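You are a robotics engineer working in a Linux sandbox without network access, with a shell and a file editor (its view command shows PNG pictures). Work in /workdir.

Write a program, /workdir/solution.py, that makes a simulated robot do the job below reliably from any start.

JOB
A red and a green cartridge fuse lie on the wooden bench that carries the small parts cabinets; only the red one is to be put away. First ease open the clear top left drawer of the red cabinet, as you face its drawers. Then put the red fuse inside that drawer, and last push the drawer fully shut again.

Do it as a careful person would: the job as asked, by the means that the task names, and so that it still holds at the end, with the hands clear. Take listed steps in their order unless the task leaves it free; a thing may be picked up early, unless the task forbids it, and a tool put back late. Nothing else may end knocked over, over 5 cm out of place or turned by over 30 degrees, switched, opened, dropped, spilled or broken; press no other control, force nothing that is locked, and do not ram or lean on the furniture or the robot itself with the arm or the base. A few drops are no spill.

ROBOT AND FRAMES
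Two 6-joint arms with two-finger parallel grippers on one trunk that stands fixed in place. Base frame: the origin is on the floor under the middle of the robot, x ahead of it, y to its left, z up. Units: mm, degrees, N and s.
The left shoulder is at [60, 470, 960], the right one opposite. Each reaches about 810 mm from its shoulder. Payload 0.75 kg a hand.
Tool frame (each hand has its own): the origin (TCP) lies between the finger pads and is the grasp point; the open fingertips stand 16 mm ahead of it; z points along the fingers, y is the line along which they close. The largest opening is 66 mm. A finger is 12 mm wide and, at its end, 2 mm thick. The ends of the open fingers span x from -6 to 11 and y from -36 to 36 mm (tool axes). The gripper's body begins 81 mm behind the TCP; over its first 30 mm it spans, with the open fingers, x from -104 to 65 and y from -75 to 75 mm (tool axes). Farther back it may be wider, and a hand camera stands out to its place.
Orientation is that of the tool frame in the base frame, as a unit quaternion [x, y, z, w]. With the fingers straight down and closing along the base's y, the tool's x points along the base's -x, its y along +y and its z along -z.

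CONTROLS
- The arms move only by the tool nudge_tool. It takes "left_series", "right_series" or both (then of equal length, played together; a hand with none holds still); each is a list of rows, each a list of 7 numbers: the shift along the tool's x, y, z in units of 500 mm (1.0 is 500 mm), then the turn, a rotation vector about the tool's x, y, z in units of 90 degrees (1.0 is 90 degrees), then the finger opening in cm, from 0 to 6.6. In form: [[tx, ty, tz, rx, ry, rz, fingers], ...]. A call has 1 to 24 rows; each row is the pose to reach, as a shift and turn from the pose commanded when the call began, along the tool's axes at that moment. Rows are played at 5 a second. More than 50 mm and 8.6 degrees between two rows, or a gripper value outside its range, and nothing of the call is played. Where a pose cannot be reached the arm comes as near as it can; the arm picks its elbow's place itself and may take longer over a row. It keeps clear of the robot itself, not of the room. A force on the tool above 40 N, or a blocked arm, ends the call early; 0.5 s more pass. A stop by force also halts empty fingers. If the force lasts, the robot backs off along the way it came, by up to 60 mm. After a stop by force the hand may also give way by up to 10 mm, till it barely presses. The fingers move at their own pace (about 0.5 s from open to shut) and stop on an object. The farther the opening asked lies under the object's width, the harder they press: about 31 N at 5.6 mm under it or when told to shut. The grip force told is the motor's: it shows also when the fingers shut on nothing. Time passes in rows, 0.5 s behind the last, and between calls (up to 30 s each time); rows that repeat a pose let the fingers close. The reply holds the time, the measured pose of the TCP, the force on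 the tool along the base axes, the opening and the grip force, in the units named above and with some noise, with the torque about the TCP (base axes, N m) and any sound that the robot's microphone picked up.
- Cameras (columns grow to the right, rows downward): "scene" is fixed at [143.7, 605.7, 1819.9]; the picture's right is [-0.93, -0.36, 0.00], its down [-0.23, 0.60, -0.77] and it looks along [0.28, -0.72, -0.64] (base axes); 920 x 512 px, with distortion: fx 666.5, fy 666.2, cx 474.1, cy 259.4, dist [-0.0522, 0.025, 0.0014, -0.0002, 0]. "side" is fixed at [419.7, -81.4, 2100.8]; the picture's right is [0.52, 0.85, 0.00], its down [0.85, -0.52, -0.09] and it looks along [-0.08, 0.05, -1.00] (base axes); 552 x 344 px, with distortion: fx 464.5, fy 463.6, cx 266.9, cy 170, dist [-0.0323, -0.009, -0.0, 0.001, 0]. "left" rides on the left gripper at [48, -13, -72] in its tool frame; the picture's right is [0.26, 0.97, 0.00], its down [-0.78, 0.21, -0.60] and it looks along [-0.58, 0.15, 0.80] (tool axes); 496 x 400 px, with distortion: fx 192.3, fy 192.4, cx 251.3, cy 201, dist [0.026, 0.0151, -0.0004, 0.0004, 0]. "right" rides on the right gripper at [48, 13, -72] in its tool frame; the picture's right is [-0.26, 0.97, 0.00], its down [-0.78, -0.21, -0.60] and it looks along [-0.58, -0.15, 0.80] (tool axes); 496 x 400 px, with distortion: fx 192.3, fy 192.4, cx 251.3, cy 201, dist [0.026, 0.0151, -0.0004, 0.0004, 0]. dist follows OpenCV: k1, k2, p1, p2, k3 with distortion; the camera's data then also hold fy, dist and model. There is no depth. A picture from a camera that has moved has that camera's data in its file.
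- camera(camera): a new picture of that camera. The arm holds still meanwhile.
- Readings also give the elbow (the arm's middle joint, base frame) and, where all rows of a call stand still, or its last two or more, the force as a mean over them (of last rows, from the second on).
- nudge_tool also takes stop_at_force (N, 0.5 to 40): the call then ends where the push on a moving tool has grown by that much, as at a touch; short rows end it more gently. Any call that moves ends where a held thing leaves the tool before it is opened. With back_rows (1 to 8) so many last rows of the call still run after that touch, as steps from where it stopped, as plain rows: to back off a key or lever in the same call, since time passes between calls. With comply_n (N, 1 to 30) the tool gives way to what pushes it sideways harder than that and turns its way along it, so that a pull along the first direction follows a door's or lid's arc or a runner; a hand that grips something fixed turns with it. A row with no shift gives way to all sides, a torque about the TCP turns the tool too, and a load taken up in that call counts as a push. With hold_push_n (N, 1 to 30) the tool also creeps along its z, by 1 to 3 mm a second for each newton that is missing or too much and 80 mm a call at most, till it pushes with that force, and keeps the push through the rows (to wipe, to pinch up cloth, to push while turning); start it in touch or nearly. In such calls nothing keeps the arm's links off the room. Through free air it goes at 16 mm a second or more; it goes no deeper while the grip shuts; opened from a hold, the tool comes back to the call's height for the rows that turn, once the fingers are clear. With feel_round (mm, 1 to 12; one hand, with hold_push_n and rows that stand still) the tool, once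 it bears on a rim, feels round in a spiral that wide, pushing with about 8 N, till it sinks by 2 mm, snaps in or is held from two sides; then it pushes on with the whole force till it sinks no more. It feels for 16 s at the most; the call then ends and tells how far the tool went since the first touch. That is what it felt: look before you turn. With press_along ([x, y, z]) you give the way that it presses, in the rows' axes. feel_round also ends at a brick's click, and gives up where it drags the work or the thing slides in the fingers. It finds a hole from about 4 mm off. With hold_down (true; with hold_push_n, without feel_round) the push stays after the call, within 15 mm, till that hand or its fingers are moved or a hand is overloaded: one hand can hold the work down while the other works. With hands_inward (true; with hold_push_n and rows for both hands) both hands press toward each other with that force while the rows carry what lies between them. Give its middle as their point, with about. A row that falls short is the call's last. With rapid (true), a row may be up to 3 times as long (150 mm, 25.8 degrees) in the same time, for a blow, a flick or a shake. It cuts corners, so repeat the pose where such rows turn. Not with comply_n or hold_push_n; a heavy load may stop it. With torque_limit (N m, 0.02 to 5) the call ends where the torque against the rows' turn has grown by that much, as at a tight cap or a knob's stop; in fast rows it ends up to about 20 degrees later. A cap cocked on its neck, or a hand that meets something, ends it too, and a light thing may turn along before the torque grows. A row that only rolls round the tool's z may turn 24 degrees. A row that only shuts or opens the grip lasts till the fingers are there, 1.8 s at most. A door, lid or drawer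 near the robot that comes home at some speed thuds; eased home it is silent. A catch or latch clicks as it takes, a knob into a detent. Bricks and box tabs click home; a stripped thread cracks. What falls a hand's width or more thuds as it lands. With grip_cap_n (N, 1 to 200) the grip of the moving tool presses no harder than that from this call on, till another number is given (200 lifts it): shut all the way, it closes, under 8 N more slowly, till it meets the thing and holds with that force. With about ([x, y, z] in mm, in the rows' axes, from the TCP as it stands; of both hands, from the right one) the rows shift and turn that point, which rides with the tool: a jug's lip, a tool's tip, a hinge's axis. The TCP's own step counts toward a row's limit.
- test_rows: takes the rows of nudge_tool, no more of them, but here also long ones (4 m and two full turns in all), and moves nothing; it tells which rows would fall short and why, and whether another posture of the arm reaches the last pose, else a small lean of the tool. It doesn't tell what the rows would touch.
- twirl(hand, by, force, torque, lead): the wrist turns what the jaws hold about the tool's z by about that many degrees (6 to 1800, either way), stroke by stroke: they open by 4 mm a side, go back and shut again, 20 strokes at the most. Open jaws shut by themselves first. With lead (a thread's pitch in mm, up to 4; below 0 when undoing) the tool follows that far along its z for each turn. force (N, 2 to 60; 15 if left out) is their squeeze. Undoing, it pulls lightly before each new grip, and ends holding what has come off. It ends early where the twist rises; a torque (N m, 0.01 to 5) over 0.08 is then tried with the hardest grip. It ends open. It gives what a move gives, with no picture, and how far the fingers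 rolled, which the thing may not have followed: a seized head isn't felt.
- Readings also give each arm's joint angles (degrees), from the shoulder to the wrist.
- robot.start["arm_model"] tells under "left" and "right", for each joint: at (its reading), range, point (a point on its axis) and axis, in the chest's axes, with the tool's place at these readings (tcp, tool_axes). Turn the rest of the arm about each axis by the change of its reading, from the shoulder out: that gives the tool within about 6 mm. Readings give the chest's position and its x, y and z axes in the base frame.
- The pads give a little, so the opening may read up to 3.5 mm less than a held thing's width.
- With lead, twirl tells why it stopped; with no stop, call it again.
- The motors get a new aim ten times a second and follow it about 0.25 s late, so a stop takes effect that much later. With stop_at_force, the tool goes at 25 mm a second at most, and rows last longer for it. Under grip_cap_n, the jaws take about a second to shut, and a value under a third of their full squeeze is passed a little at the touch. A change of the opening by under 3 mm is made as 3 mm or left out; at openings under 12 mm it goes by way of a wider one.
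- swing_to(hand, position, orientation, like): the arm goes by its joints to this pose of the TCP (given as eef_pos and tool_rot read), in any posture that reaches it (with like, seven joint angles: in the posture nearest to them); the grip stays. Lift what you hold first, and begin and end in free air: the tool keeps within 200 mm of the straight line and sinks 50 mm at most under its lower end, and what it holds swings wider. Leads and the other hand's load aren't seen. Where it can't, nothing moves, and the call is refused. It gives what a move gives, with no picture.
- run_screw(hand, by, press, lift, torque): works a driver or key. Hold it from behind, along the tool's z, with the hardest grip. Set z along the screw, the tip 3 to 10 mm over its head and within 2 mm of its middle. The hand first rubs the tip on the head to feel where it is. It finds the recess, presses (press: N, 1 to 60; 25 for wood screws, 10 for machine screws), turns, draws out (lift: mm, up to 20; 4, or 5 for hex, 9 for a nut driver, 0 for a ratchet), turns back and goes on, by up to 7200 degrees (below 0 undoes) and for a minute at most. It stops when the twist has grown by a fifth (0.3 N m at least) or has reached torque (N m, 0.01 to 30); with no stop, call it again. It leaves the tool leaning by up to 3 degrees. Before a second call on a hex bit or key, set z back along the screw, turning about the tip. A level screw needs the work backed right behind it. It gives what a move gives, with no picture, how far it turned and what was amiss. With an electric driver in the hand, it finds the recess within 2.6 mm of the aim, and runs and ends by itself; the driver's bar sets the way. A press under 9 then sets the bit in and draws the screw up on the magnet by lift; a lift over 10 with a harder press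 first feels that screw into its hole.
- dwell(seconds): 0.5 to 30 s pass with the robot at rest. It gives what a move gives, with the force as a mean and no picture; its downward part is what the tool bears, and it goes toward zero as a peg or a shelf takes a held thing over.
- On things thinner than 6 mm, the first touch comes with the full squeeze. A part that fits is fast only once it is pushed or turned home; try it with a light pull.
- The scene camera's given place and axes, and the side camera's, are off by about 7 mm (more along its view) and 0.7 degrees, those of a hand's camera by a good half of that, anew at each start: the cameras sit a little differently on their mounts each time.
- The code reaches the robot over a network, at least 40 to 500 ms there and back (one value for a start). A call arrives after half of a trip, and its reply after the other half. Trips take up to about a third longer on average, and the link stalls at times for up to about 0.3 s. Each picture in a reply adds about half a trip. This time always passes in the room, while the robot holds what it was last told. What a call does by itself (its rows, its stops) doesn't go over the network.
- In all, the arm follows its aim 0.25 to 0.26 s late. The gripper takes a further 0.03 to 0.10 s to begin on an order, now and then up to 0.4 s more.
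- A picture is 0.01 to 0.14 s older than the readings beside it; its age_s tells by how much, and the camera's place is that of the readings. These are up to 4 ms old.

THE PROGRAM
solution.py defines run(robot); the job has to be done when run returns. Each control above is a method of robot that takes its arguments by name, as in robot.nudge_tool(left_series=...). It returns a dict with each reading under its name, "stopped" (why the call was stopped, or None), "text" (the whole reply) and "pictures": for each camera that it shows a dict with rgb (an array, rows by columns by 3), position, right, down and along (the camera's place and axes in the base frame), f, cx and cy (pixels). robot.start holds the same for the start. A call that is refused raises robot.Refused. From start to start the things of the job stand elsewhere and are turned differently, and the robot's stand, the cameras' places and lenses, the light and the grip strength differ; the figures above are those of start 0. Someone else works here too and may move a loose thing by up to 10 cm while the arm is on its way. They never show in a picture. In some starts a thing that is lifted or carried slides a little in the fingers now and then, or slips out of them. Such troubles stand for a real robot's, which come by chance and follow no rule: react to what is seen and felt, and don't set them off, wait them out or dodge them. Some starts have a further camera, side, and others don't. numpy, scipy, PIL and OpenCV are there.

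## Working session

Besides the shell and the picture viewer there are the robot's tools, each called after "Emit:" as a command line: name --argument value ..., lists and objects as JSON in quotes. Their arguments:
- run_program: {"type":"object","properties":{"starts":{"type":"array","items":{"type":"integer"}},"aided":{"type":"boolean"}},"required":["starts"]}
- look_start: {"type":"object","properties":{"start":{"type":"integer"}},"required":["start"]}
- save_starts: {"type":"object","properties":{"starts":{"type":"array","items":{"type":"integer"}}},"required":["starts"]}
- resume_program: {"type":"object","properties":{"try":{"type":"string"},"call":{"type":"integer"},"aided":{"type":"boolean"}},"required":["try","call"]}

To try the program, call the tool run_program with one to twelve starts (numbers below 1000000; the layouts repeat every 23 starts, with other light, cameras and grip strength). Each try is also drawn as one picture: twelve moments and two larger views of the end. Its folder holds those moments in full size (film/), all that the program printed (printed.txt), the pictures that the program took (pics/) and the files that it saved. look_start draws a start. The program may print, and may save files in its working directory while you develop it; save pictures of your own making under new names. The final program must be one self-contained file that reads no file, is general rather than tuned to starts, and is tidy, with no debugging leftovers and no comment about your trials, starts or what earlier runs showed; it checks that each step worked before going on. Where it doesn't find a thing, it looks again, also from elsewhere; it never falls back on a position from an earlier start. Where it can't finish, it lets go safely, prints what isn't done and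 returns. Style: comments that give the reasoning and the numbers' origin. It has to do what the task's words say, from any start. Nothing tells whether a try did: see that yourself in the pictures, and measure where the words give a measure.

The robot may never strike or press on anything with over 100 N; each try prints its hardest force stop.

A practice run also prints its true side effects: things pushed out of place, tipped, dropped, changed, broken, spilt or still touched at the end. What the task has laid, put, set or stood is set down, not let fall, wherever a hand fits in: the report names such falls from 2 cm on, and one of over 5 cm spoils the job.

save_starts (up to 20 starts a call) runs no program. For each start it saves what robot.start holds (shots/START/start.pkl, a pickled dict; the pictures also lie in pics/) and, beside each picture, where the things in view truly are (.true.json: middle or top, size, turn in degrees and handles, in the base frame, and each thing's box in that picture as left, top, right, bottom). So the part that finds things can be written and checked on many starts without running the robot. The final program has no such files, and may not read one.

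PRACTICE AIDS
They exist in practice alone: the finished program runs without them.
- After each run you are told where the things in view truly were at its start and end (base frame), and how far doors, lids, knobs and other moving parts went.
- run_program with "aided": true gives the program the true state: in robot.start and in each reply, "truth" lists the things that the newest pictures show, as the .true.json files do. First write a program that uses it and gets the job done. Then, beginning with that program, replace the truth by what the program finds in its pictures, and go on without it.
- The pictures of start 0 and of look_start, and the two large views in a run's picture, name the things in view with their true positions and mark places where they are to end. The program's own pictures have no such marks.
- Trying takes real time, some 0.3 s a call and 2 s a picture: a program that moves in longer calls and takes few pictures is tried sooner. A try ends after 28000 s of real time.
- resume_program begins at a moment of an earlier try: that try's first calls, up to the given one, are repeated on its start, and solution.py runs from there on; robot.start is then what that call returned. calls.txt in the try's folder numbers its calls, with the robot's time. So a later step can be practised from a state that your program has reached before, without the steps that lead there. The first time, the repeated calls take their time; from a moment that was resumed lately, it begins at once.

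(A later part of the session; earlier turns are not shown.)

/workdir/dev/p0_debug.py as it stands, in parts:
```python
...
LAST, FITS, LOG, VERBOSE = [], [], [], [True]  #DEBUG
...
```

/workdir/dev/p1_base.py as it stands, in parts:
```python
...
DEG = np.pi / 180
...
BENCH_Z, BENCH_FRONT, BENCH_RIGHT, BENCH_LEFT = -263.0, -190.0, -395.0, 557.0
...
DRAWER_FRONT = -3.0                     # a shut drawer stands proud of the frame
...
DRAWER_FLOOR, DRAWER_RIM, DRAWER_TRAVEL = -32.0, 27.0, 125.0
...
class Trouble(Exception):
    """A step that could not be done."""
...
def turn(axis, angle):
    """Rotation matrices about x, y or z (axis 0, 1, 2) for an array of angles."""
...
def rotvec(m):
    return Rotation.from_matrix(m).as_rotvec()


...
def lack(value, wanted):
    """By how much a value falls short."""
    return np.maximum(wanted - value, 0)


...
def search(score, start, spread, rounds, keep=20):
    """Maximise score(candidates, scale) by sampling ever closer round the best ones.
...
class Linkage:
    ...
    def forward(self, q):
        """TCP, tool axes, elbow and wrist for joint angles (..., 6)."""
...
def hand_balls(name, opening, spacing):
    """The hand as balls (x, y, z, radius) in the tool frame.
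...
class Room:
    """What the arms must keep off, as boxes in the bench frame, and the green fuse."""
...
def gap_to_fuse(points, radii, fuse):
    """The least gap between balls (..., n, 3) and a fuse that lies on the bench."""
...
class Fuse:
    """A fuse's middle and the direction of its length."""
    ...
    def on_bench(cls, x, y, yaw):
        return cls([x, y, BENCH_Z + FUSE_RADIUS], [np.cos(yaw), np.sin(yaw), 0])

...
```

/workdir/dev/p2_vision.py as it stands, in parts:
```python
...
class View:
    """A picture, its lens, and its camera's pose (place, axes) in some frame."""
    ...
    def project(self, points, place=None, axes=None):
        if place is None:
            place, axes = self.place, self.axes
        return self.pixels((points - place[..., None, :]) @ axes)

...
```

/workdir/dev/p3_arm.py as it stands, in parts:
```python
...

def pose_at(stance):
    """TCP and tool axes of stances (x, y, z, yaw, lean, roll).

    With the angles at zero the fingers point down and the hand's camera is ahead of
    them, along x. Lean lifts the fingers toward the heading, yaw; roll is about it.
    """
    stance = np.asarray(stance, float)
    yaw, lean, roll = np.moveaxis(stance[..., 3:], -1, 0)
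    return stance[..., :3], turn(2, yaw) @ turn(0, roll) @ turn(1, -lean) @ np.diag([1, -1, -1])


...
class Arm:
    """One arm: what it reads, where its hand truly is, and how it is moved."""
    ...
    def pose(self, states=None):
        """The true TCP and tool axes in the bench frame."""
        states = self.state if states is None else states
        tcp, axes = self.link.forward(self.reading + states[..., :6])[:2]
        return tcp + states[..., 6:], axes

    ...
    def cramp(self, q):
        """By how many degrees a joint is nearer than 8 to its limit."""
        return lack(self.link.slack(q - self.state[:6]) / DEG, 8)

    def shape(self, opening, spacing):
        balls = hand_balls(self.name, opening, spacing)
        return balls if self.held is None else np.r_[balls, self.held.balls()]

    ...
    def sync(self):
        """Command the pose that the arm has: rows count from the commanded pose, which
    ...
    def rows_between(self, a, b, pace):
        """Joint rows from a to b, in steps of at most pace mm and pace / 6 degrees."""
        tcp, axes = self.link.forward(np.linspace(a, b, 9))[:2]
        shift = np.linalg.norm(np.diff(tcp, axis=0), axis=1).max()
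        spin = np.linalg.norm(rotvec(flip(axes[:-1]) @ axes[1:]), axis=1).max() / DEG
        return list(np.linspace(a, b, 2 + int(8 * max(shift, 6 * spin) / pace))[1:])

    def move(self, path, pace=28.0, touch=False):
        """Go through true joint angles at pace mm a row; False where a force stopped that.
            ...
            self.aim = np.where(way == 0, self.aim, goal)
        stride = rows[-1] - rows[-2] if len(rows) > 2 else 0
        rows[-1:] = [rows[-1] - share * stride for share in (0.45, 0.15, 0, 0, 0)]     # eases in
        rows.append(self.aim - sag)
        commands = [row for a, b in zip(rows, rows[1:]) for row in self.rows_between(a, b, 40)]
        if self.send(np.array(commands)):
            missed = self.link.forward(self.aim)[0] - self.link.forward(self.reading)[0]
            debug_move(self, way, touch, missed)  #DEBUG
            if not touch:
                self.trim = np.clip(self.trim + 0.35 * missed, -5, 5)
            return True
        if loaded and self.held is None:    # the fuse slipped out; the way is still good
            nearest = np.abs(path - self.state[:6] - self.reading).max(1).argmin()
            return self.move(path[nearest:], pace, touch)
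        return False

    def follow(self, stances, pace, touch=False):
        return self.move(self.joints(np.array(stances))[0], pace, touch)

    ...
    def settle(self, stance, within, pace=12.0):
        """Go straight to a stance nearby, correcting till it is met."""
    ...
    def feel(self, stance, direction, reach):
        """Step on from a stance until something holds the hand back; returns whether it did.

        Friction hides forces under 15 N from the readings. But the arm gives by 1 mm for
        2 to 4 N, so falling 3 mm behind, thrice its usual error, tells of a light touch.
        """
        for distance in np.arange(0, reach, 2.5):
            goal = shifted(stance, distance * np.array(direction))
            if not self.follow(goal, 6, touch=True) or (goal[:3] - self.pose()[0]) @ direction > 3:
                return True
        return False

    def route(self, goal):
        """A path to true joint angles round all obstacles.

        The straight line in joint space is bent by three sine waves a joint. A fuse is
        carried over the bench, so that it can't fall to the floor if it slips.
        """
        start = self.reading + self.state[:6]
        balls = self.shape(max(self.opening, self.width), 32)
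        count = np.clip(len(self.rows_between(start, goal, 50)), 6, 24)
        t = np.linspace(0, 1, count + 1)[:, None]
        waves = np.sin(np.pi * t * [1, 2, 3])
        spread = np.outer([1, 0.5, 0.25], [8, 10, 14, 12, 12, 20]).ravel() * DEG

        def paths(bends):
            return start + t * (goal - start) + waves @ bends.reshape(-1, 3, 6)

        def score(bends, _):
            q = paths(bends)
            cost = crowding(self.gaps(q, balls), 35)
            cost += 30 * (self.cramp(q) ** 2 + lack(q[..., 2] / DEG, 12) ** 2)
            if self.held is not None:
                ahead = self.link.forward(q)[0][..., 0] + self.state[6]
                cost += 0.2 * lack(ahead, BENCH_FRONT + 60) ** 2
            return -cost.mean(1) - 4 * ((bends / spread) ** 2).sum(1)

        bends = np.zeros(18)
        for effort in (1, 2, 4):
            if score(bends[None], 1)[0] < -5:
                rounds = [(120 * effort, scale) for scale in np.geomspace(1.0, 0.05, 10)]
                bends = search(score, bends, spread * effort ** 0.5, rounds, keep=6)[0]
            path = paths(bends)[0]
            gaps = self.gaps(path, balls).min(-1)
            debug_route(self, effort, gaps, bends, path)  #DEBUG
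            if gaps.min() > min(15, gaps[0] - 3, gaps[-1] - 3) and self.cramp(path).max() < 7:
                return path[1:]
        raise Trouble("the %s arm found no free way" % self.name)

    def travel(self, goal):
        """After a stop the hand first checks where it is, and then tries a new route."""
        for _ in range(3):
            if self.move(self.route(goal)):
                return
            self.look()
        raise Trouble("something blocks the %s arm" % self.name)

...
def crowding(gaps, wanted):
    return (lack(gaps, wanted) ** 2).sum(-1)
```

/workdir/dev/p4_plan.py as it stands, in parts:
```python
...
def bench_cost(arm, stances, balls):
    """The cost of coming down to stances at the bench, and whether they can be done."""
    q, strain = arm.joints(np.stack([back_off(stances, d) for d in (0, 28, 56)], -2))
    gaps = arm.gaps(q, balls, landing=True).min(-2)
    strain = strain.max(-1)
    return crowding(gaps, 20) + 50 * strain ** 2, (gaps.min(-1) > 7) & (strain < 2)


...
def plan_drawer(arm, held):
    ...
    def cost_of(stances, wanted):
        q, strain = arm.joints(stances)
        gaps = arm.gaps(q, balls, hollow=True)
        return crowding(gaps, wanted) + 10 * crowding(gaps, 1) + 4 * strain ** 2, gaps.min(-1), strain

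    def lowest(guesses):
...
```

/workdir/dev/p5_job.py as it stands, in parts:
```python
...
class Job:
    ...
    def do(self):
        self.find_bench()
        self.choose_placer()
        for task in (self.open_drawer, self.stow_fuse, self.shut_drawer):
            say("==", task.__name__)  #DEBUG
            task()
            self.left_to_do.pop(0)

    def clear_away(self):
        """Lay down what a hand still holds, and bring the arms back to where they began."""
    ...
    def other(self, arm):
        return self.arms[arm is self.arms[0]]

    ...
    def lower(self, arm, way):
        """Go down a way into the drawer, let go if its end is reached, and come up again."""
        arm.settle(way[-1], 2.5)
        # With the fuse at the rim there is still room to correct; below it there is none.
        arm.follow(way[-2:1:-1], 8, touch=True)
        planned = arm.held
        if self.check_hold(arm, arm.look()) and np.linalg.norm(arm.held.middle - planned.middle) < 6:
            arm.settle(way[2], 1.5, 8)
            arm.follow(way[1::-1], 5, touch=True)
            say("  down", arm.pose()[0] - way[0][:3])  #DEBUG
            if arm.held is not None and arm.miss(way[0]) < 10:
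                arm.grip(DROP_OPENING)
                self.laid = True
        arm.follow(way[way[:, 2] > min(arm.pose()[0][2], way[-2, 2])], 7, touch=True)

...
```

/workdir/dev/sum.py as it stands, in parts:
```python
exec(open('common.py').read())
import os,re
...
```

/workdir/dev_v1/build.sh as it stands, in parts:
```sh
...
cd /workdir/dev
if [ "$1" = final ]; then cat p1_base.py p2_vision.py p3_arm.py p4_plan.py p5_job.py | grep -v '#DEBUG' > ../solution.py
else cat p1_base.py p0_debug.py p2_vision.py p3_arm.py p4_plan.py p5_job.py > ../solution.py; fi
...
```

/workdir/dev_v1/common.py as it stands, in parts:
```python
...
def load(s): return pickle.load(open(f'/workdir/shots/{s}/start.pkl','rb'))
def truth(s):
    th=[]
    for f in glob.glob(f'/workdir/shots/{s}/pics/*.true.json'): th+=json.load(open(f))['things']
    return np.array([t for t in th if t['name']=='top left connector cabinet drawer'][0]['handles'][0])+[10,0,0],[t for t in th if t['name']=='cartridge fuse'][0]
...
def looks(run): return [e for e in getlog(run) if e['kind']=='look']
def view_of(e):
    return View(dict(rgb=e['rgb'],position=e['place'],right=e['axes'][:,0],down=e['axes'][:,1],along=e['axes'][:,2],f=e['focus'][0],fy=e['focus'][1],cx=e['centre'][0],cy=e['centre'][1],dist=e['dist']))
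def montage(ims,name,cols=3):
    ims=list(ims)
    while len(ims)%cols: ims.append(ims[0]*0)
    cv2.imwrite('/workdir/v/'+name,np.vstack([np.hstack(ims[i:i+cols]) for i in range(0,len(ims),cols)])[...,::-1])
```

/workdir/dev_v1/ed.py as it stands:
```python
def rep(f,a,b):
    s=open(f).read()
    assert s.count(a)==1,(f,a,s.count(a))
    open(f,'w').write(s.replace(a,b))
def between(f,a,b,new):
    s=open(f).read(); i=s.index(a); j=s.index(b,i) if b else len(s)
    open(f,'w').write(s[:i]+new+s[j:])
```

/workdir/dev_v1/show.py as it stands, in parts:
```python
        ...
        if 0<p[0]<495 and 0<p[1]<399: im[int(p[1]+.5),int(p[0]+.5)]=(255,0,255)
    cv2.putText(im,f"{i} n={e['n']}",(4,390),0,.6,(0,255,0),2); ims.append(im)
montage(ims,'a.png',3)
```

View /workdir/v/a.png

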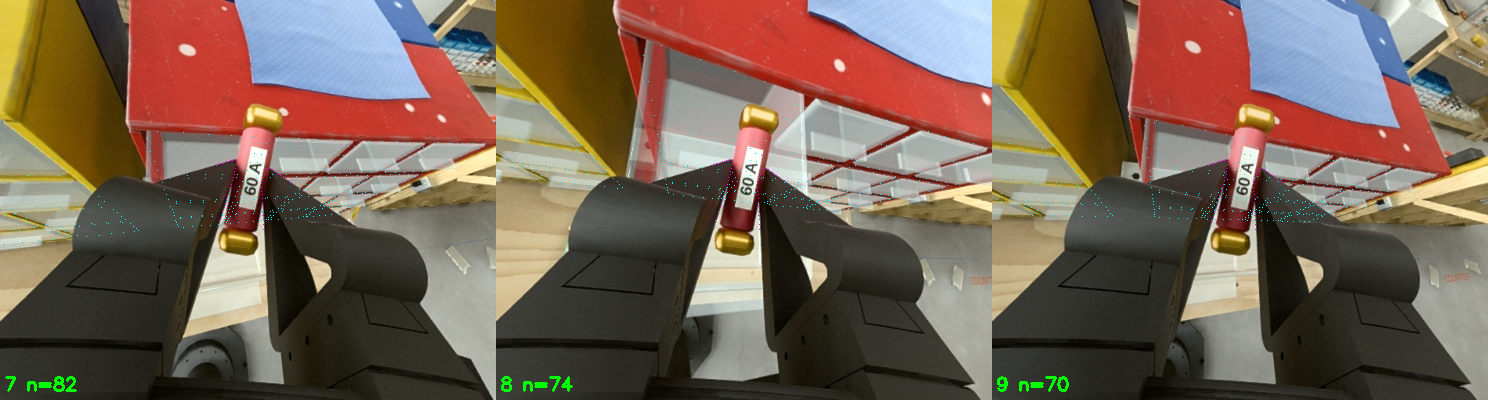

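```bash
cd /workdir/dev; cat > show2.py <<'E'
exec(open('common.py').read())
L=looks(sys.argv[1]); ims=[]
for i in map(int,sys.argv[2:]):
    e=L[i]; v=view_of(e); im=cv2.resize(np.clip(e['rgb']*1.0,0,255).astype('uint8'),None,fx=1.5,fy=1.5)
    t=e['travel']; f=DRAWER_FRONT-t
    segs=[((f,-44,27),(f,44,27)),((f,-44,27),(0,-44,27)),((f,44,27),(0,44,27)),((f,-44,-34),(f,44,-34)),((f-14,-29,0),(f-14,29,0))]
    for a,b in segs:
        uv,seen=v.project(np.linspace(a,b,25))
        for p in uv[seen]*1.5: cv2.circle(im,(int(p[0]),int(p[1])),1,(0,0,255),-1)
    cv2.putText(im,f"{i} n={e['n']}",(4,590),0,.6,(0,255,0),2); ims.append(im[100:600,100:650])
    print(i,e['reading']/DEG,e['pose'][0])
montage(ims,'a.png',3)
E
python show2.py 10:9 4 7 8; grep -n "stop\|short" ../runs/010_start9/calls.txt | head
```

```text
4 [-67.2 -64.6  77.   33.1  51.4 113.3] [-200.6   33.8 -108.9]
7 [-61.1 -41.4  16.6  41.3  68.8 136.1] [-66.5 -13.   65.6]
8 [-60.4 -38.2  14.9  37.9  74.5 126.7] [-65.1  -9.3  22.7]
```

View /workdir/v/a.png

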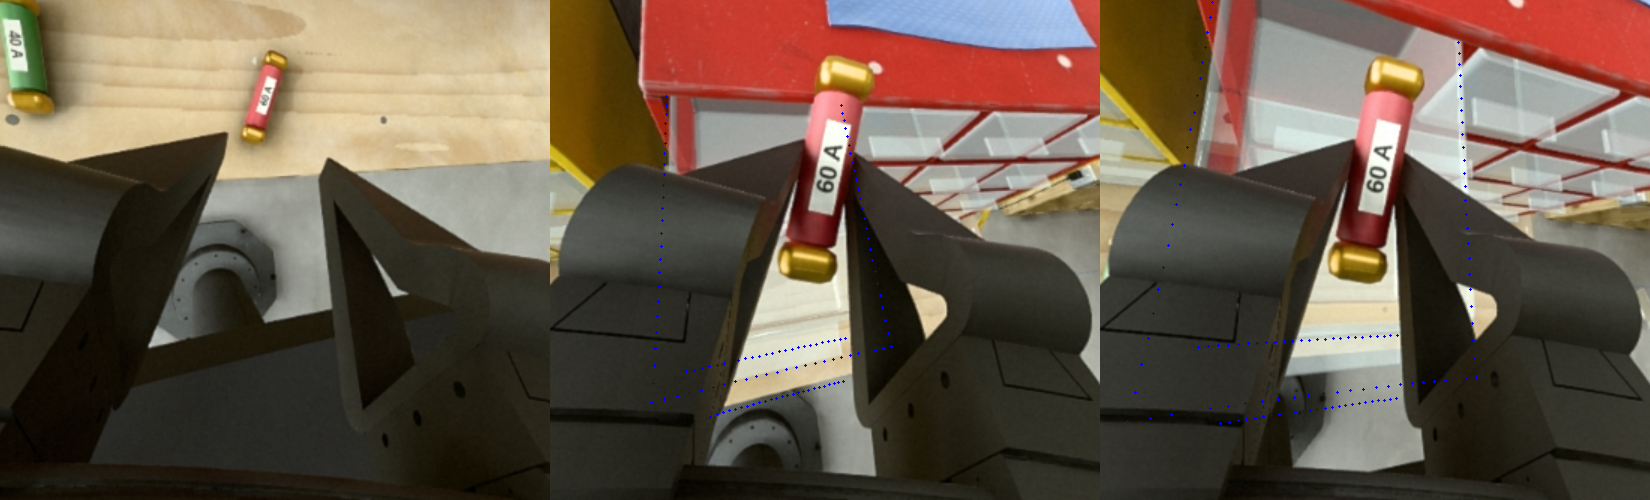

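```bash
cd /workdir/dev; cat > e4.py <<'E'
def run(robot):
    name='right'
    arm=Arm(robot,name,Room()); link=arm.link
    np.set_printoptions(precision=1,suppress=True,linewidth=200)
    f=open('debug.txt','w'); VERBOSE[0]=0
    def post(q2): return np.array([72,-33-q2/2,q2,-20,88-q2/2,0])*DEG
    arm.move(np.array([72,-98,80,0,108,0])*DEG)
    for q2 in (30,22,18,16,14,12,10,8,12,16,22,30,10,30,13):
        g=post(q2); arm.trim*=0
        arm.move(g,10); r=robot.dwell(seconds=0.5)
        e=(link.forward(arm.reading)[0]-link.forward(g)[0])@turn(2,g[0])
        print(q2,arm.reading/DEG,'joint',round(r['right_joint angles'][3]-11.2,1),'err',e,file=f)
    arm.move(post(30))
    for q2 in (16,12,9,6,2):
        t,a=link.forward(post(q2))[:2]; s,sa=arm.commanded_pose
        rows=[np.r_[(t-s)@sa/500,rotvec(sa.T@a)/(90*DEG),6.6].tolist()]
        print(q2,robot.test_rows(right_series=rows)['text'][-250:],file=f)
    f.close()
E
cat p1_base.py p0_debug.py p2_vision.py p3_arm.py e4.py > ../solution.py
```

```text
(no output)
```

Emit:
run_program --starts '[0]'

```text
start 0: the program ran to its end; ended at 68 s after 39 calls; force stops 0; side effects: none; picture: runs/011_start0/film.png
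truly, at the start (base frame, mm): top left connector cabinet drawer middle [613.0, -55.0, 1108.0], slid to 0.0 (shut 0.0, open 125.0); cartridge fuse middle [420.0, -23.0, 870.0], turned -157.0 degrees; top left terminal cabinet drawer middle [613.0, 395.0, 1108.0], slid to 0.0 (shut 0.0, open 125.0); wire nut middle [601.0, -363.0, 1103.0], turned 2.0 degrees; wire nut middle [603.0, -328.0, 1103.0], turned 3.0 degrees; top right connector cabinet drawer middle [613.0, -346.0, 1108.0], slid to 0.0 (shut 0.0, open 125.0); wire nut middle [597.0, -363.0, 1030.0], turned -4.0 degrees; second left terminal cabinet drawer middle [613.0, 395.0, 1035.0], slid to 0.0 (shut 0.0, open 125.0); second right connector cabinet drawer middle [613.0, -346.0, 1035.0], slid to 0.0 (shut 0.0, open 125.0); top second terminal cabinet drawer middle [613.0, 298.0, 1108.0], slid to 0.0 (shut 0.0, open 125.0); wire nut middle [610.0, -329.0, 1030.0], turned -5.0 degrees; third left terminal cabinet drawer middle [613.0, 395.0, 962.0], slid to 0.0 (shut 0.0, open 125.0); second second terminal cabinet drawer middle [613.0, 298.0, 1035.0], slid to 0.0 (shut 0.0, open 125.0); top third connector cabinet drawer middle [613.0, -249.0, 1108.0], slid to 0.0 (shut 0.0, open 125.0); third right connector cabinet drawer middle [613.0, -346.0, 962.0], slid to 0.0 (shut 0.0, open 125.0); second third connector cabinet drawer middle [613.0, -249.0, 1035.0], slid to 0.0 (shut 0.0, open 125.0)
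truly, at the end (base frame, mm): top left connector cabinet drawer middle [613.0, -55.0, 1108.0], slid to 0.0 (shut 0.0, open 125.0); cartridge fuse middle [420.0, -23.0, 870.0], turned -157.0 degrees; cartridge fuse middle [440.0, 175.0, 870.0], turned -180.0 degrees; top right terminal cabinet drawer middle [613.0, 104.0, 1108.0], slid to 0.0 (shut 0.0, open 125.0); top left terminal cabinet drawer middle [613.0, 395.0, 1108.0], slid to 0.0 (shut 0.0, open 125.0); second right terminal cabinet drawer middle [613.0, 104.0, 1035.0], slid to 0.0 (shut 0.0, open 125.0); wire nut middle [601.0, 184.0, 1030.0], turned -1.0 degrees; top third terminal cabinet drawer middle [613.0, 201.0, 1108.0], slid to 0.0 (shut 0.0, open 125.0); second left terminal cabinet drawer middle [613.0, 395.0, 1035.0], slid to 0.0 (shut 0.0, open 125.0); second third terminal cabinet drawer middle [613.0, 201.0, 1035.0], slid to 0.0 (shut 0.0, open 125.0); wire nut middle [613.0, 218.0, 1030.0], turned 1.0 degrees; third right terminal cabinet drawer middle [613.0, 104.0, 962.0], slid to 0.0 (shut 0.0, open 125.0); second left connector cabinet drawer middle [613.0, -55.0, 1035.0], slid to 0.0 (shut 0.0, open 125.0); wire nut middle [595.0, 316.0, 1030.0], turned 5.0 degrees; top second terminal cabinet drawer middle [613.0, 298.0, 1108.0], slid to 0.0 (shut 0.0, open 125.0); third third terminal cabinet drawer middle [613.0, 201.0, 962.0], slid to 0.0 (shut 0.0, open 125.0)
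truly, parts that move: top left connector cabinet drawer slides from 0 (shut) to 125 (open) mm: 0 at the start, 0 to 0 on the way, 0 at the end; top left terminal cabinet drawer slides from 0 (shut) to 125 (open) mm: 0 at the start, 0 to 0 on the way, 0 at the end; top right connector cabinet drawer slides from 0 (shut) to 125 (open) mm: 0 at the start, 0 to 0 on the way, 0 at the end; second left terminal cabinet drawer slides from 0 (shut) to 125 (open) mm: 0 at the start, 0 to 0 on the way, 0 at the end; second right connector cabinet drawer slides from 0 (shut) to 125 (open) mm: 0 at the start, 0 to 0 on the way, 0 at the end; top second terminal cabinet drawer slides from 0 (shut) to 125 (open) mm: 0 at the start, 0 to 0 on the way, 0 at the end; third left terminal cabinet drawer slides from 0 (shut) to 125 (open) mm: 0 at the start, 0 to 0 on the way, 0 at the end; second second terminal cabinet drawer slides from 0 (shut) to 125 (open) mm: 0 at the start, 0 to 0 on the way, 0 at the end
```

```bash
cat /workdir/runs/011_start0/debug.txt
```

```text
30 [ 72.1 -47.7  29.7 -20.3  73.2   0.3] joint 29.8 err [ 0.5 -0.2 -0.4]
22 [ 72.1 -44.2  22.4 -20.   76.8   0.4] joint 22.5 err [-0.5  0.5 -0. ]
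18 [ 72.  -42.2  18.1 -20.2  79.2   0.3] joint 18.2 err [-1.4 -0.   1.4]
16 [ 72.  -41.7  16.1 -20.   80.2   0.2] joint 16.4 err [-2.6 -0.4  5.7]
14 [ 72.  -40.2  14.5 -20.1  80.8   0.1] joint 14.5 err [-0.4 -0.2 -0.7]
12 [ 72.  -39.1  11.8 -20.   82.3  -0. ] joint 12.0 err [-1.2 -0.1  2. ]
10 [ 72.  -39.   10.1 -19.7  83.2  -0. ] joint 9.5 err [-3.4  0.6  8.8]
8 [ 72.  -37.2   8.2 -20.   83.9   0.2] joint 9.0 err [-0.4 -0.5  0.8]
12 [ 71.9 -40.   12.1 -19.9  82.2   0.2] joint 12.1 err [-3.6 -0.4  9.1]
16 [ 72.  -41.   15.9 -20.1  80.3   0.2] joint 16.1 err [-0.8 -0.5  0.3]
22 [ 72.  -44.1  22.  -19.9  77.   -0. ] joint 22.1 err [-0.3  0.1  0.5]
30 [ 72.  -47.8  29.6 -19.9  73.2  -0. ] joint 29.8 err [ 0.2 -0.2  0.5]
10 [ 72.  -37.9   8.9 -20.1  83.7  -0.1] joint 9.4 err [-1.5 -0.6  4.7]
30 [ 72.  -48.1  30.3 -20.2  73.1   0.3] joint 30.2 err [-1.  -0.7 -0.3]
13 [ 72.  -39.6  11.7 -20.   82.5  -0.2] joint 12.7 err [-2.7  0.1  7.6]
16 every row is in reach
12 every row is in reach
9 every row is in reach
6 every row is in reach
2 every row is in reach
```

```bash
cd /workdir/dev; python - <<'E'
from ed import *
f='p3_arm.py'
between(f,'    def route(self, goal):','    def travel(self','''    def route(self, goal):
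        """A path to true joint angles round all obstacles.

        The straight line in joint space is bent by three sine waves a joint. A fuse is
        carried over the bench, so that it can't fall to the floor if it slips.
        """
        start = self.reading + self.state[:6]
        balls = self.shape(max(self.opening, self.width), 32)
        spread = np.outer([1, 0.5, 0.25], [8, 10, 14, 12, 12, 20]).ravel() * DEG

        def paths(bends, count):
            t = np.linspace(0, 1, count + 1)[:, None]
            waves = np.sin(np.pi * t * [1, 2, 3])
            return start + t * (goal - start) + waves @ bends.reshape(-1, 3, 6)

        def score(bends, _):
            q = paths(bends, 20)
            tcp = self.link.forward(q)[0]
            cost = crowding(self.gaps(q, balls), 35)
            cost += 30 * (self.cramp(q) ** 2 + lack(q[..., 2] / DEG, 15) ** 2)
            if self.held is not None:
                cost += 0.1 * lack(tcp[..., 0] + self.state[6], BENCH_FRONT + 50) ** 2
            # Costs count by the way gone, or it would pay to leap through an obstacle.
            gone = np.linalg.norm(np.gradient(tcp, axis=1), axis=-1) + 10
            return -(cost * gone).sum(1) / 600 - 0.02 * gone.sum(1) - 4 * ((bends / spread) ** 2).sum(1)

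        for effort in (0, 1, 2, 4, 6):
            bends = np.zeros(18)
            if effort:
                rounds = [(100 * effort, scale) for scale in np.geomspace(1.0, 0.04, 11)]
                bends = search(score, bends, spread * effort ** 0.5, rounds, keep=6)[0]
            path = paths(bends, 120)[0]
            gaps = self.gaps(path, balls).min(-1)
            # The path keeps 15 mm off, except close to ends that lie nearer than that.
            near_end = np.minimum(gaps[0] + np.arange(121), gaps[-1] + np.arange(121)[::-1]) - 5
            wanted = np.minimum(near_end, 15 if effort else 35)
            if (gaps > wanted).all() and self.cramp(path).max() < 7:
                debug_route(self, effort, gaps, bends, path)  #DEBUG
                return path[::6][1:] if effort else path[-1:]
        raise Trouble("the %s arm found no free way" % self.name)

''')
rep(f,"            if not touch:\n                self.trim","            if not touch and self.aim[2] > STIFF_BEND:\n                self.trim")
rep(f,'''        2 to 4 N, so falling 3 mm behind, thrice its usual error, tells of a light touch.
        """
''','''        2 to 4 N, so falling 3 mm behind, thrice its usual error, tells of a light touch.
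        """
        behind = 3 * max(STIFF_BEND / self.aim[2], 1) ** 1.5
''')
rep(f,'''            if not self.follow(goal, 6, touch=True) or (goal[:3] - self.pose()[0]) @ direction > 3:
''','''            free = self.follow(goal, 6, touch=True)
            if not free or (goal[:3] - self.pose()[0]) @ direction > behind:
''')
rep(f,'''def pose_at(stance):''','''# With the elbow bent less than this, the arm's height is erratic: by 6 mm at 16 degrees.
STEADY_BEND = 26 * DEG


def pose_at(stance):''')
s=open(f).read().replace('STIFF_BEND','STEADY_BEND'); open(f,'w').write(s)
f='p4_plan.py'
rep(f,"    return crowding(gaps, 20) + 50 * strain ** 2, (gaps","    cost = crowding(gaps, 20) + 50 * strain ** 2 + (lack(q[..., 0, 2], STEADY_BEND) / DEG) ** 2\n    return cost, (gaps")
rep(f,'''        return crowding(gaps, wanted) + 10 * crowding(gaps, 1) + 4 * strain ** 2, gaps.min(-1), strain
''','''        cost = crowding(gaps, wanted) + 10 * crowding(gaps, 1) + 4 * strain ** 2
        return cost + 0.3 * (lack(q[..., 2], STEADY_BEND) / DEG) ** 2, gaps.min(-1), strain
''')
f='p5_job.py'
rep(f,'''            arm.settle(way[2], 1.5, 8)
            arm.follow(way[1::-1], 5, touch=True)
''','''            arm.follow(way[2::-1], 5, touch=True)
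''')
E
cat > mock.py <<'E'
"""kinematic mock: python mock.py first last [mode]"""
exec(open('common.py').read())
VERBOSE[0]=0
W={}
class FR:
    class Refused(Exception): pass
    def __init__(s,st): s.start=st
    def camera(s,camera): return {'pictures':{camera:s.start['pictures'][camera]}}
def m_sync(s): s.aim=s.command=s.reading
def m_move(s,path,pace=28,touch=False):
    if s.command is None: s.sync()
    path=np.atleast_2d(path); last=s.reading+s.state[:6]; dense=[]
    for g in path: dense+=s.rows_between(last,g,6); last=g
    dense=np.array(dense)
    who=[f.name for f in __import__('traceback').extract_stack()][-6:]
    if s.cov is not None and s.state[8]<0 and 'slide_to' not in who and 'feel' not in who:
        b=hand_balls(s.name,max(s.opening,s.width),8)
        if s.held is not None: b=np.r_[b,s.held.balls()]
        g=s.gaps(dense,b,hollow='lower' in who,landing=pace<20).min()
        k='lower' if 'lower' in who else 'travel' if 'travel' in who else 'local'
        W['gap'][k]=min(W['gap'].get(k,99),round(float(g)))
        o=W['job'].other(s)
        A=np.array(s.link.forward(dense)[::2]+s.link.forward(dense)[3:]).reshape(-1,3)+s.link.shoulder
        B=np.array(o.link.forward(o.reading)[::2]+o.link.forward(o.reading)[3:])+o.link.shoulder
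        W['gap']['arms']=min(W['gap'].get('arms',999),round(np.linalg.norm(A[:,None]-B,axis=-1).min()))
        if s.held is not None: W['gap']['x']=min(W['gap'].get('x',0),round(s.link.forward(dense)[0][:,0].min()+s.state[6]))
    W['rows']+=len(dense)*6/pace
    s.reading=s.aim=path[-1]-s.state[:6]
    if s.opening>0: s.width=s.opening
    return True
def m_feel(s,stance,direction,reach): s.follow(stance,6,True); return True
def m_grip(s,o):
    s.opening=o; t,a=s.pose()
    if o==0:
        s.width=2.6 if t[2]>-100 else 16.6
        if t[2]<-100:
            ax=W['red'].axis@a; ax[1]=0
            mid=(W['red'].middle-t)@a; mid[1]=0
            W['in']=Fuse(mid,ax); W['red']=None; W['seq']+=s.name[0]+'(%d)'%(s.reading[2]/DEG)
    else:
        if W.get('in'):
            mid=t+a@W['in'].middle; ax=a@W['in'].axis; W['in']=None
            if t[2]<-100: W['red']=Fuse.on_bench(*(mid[:2]+np.random.normal(0,3,2)),np.arctan2(ax[1],ax[0])+np.random.normal(0,.1)); W['seq']+='>'
            else: W['seq']+=' D%d(%d)'%(mid[2]-DRAWER_FLOOR-10,s.reading[2]/DEG)
        s.width=o; s.held=None
    return s.width
def m_locate(s,v): s.located=True
Arm.sync,Arm.move,Arm.feel,Arm.grip,Arm.locate=m_sync,m_move,m_feel,m_grip,m_locate
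Arm.picture=lambda s:None; Arm.learn_mount=lambda s,v:None
find_on_bench=lambda v,c:W[c]; find_held=lambda *a:W['in']; find_lying=lambda *a:Fuse([0,0,0],[1,0,0]); find_cabinet=lambda v:(W['O'],0.0)
_route=Arm.route
EFF=[]
def debug_route(arm,effort,*a): EFF.append(effort)
def trial(s,red=None,green=None):
    st=load(s); O,f=truth(s)
    v=View(st['pictures']['side']); v.place=v.place-O
    W.clear(); W.update(O=O,gap={},rows=0,seq=''); EFF.clear()
    W['green']=green or find_lying0(v,'green',(-210,-10),(-395,557),BENCH_Z)
    W['red']=red(Fuse.on_bench(*(np.array(f['centre'])-O)[:2],f['yaw']*DEG),W['green']) if red else Fuse.on_bench(*(np.array(f['centre'])-O)[:2],f['yaw']*DEG)
    d='%d O%s red%s %d green%s'%(s,O[:2].round().astype(int),W['red'].middle[:2].round().astype(int),W['red'].yaw/DEG,W['green'].middle[:2].round().astype(int))
    W['job']=job=Job(FR(st)); t0=time.time(); err=''
    try: job.do()
    except Trouble as e: err='FAIL '+str(e)
    job.clear_away()
    return d+' %s %s %s eff %d rows %d %.0fs %s'%(job.placer.name[0],W['seq'],' '.join('%s=%s'%i for i in W['gap'].items()),max(EFF),W['rows'],time.time()-t0,err)
ns={}; exec(open('p1_base.py').read()+open('p0_debug.py').read()+open('p2_vision.py').read(),ns); find_lying0=ns['find_lying']
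def moved(rng):
    def f(red,green):
        while True:
            r=100*np.sqrt(rng.uniform(.1,1)); a=rng.uniform(0,7)
            n=Fuse.on_bench(*(red.middle[:2]+r*np.array([np.cos(a),np.sin(a)])),red.yaw+rng.normal(0,.3))
            b=n.balls()
            if b[:,0].min()>BENCH_FRONT+5 and b[:,0].max()<-30 and gap_to_fuse(b[:,:3],b[:,3],green)>15: return n
    return f
if __name__=='__main__':
    a,b=int(sys.argv[1]),int(sys.argv[2])
    for i in range(a,b):
        print(i,trial(i%23,moved(np.random.default_rng(i)) if i>=23 else None),flush=True)
E
(OMP_NUM_THREADS=1 python mock.py 0 12 > m1.txt 2>&1 &  OMP_NUM_THREADS=1 python mock.py 12 23 > m2.txt 2>&1; wait); cat m1.txt m2.txt | cut -d' ' -f2-
```

```text
0 O[540 -55] red[-120   32] -157 green[-106  236] r r(79) D4(22) travel=21 arms=401 local=-31 x=-155 lower=3 eff 1 rows 337 1s 
1 O[540 -55] red[-104  219] 145 green[-94 302] r l(91)>r(59) D5(23) travel=20 arms=409 local=-31 x=-205 lower=2 eff 1 rows 572 2s 
2 O[540 -55] red[-92  -7] -166 green[-100   92] r r(81) D4(23) travel=21 arms=433 local=-31 x=-159 lower=2 eff 1 rows 343 1s 
3 O[490  -5] red[-141  178] 104 green[-99 375] r l(73)>r(51) D9(19) travel=21 arms=336 local=-31 x=-181 lower=2 eff 1 rows 463 2s 
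4 O[490  -5] red[-150  -55] 25 green[-99 155] r r(99) D9(20) travel=22 arms=476 local=-31 x=-173 lower=2 eff 1 rows 268 1s 
5 O[ 540 -255] red[-78 332] 77 green[-96 456] r r(53) D4(73) travel=19 arms=470 local=-31 x=-141 lower=3 eff 1 rows 449 1s 
6 O[540 -55] red[-54 -27] 158 green[-99 135] r r(55) D4(22) travel=14 arms=422 local=-31 x=-145 lower=3 eff 1 rows 347 1s 
7 O[540  -5] red[-146  133] 64 green[-39 283] r r(50) D14(15) travel=20 arms=361 local=-31 x=-207 lower=0 eff 1 rows 358 1s 
8 O[490  -5] red[-146  356] 29 green[-103  405] r l(124)>r(51) D10(20) travel=22 arms=309 local=-31 x=-201 lower=2 eff 1 rows 470 2s 
9 O[540  -5] red[-125   -1] -22 green[-105  151] r r(41) D14(16) travel=24 arms=379 local=-31 x=-150 lower=0 eff 1 rows 274 1s 
10 O[490  -5] red[-117   30] 70 green[-107  207] r r(81) D8(19) travel=22 arms=476 local=-31 x=-159 lower=1 eff 1 rows 355 1s 
11 O[490 -55] red[-166  224] -54 green[-90 398] r l(73)>r(58) D3(35) travel=22 arms=351 local=-31 x=-189 lower=3 eff 1 rows 556 2s 
12 O[490  -5] red[-76  41] 11 green[-97 177] r r(56) D10(19) travel=22 arms=367 local=-31 x=-151 lower=1 eff 1 rows 276 1s 
13 O[490  -5] red[-88 167] 170 green[-95 407] r l(94)>r(50) D9(20) travel=23 arms=376 local=-31 x=-173 lower=2 eff 1 rows 467 2s 
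14 O[540  45] red[-59 -57] -73 green[-100  114] l l(70)>l(114) D7(21) travel=21 arms=511 local=-31 x=-180 lower=2 eff 1 rows 443 2s 
15 O[540 -55] red[-144   27] 72 green[-104  235] r r(88) D4(22) travel=20 arms=527 local=-31 x=-152 lower=3 eff 1 rows 445 1s 
16 O[ 540 -105] red[-100   29] 41 green[-49 270] r r(92) D4(37) travel=23 arms=467 local=-31 x=-179 lower=3 eff 1 rows 343 1s 
17 O[590 -55] red[-126  -55] -14 green[-94 194] r r(73) D14(17) travel=25 arms=526 local=-31 x=-151 lower=1 eff 1 rows 275 1s 
18 O[540 -55] red[-136   83] 154 green[-89 179] r r(25) D4(23) travel=18 arms=398 local=-31 x=-160 lower=2 eff 1 rows 332 1s 
19 O[590 -55] red[-172  247] 93 green[-99 414] r l(63)>r(44) D14(16) travel=22 arms=377 local=-31 x=-193 lower=1 eff 1 rows 474 2s 
20 O[490  -5] red[-106  -22] -1 green[-101  130] r r(72) D9(20) travel=22 arms=343 local=-31 x=-157 lower=2 eff 1 rows 277 1s 
21 O[540 -55] red[-136 -105] -130 green[-94 110] r r(110) D4(22) travel=18 arms=485 local=-31 x=-151 lower=3 eff 1 rows 450 1s 
22 O[540 -55] red[-44 105] 56 green[-112  243] r r(54)>r(83) D4(22) travel=13 arms=465 local=-31 x=-213 lower=3 eff 1 rows 527 2s 
```

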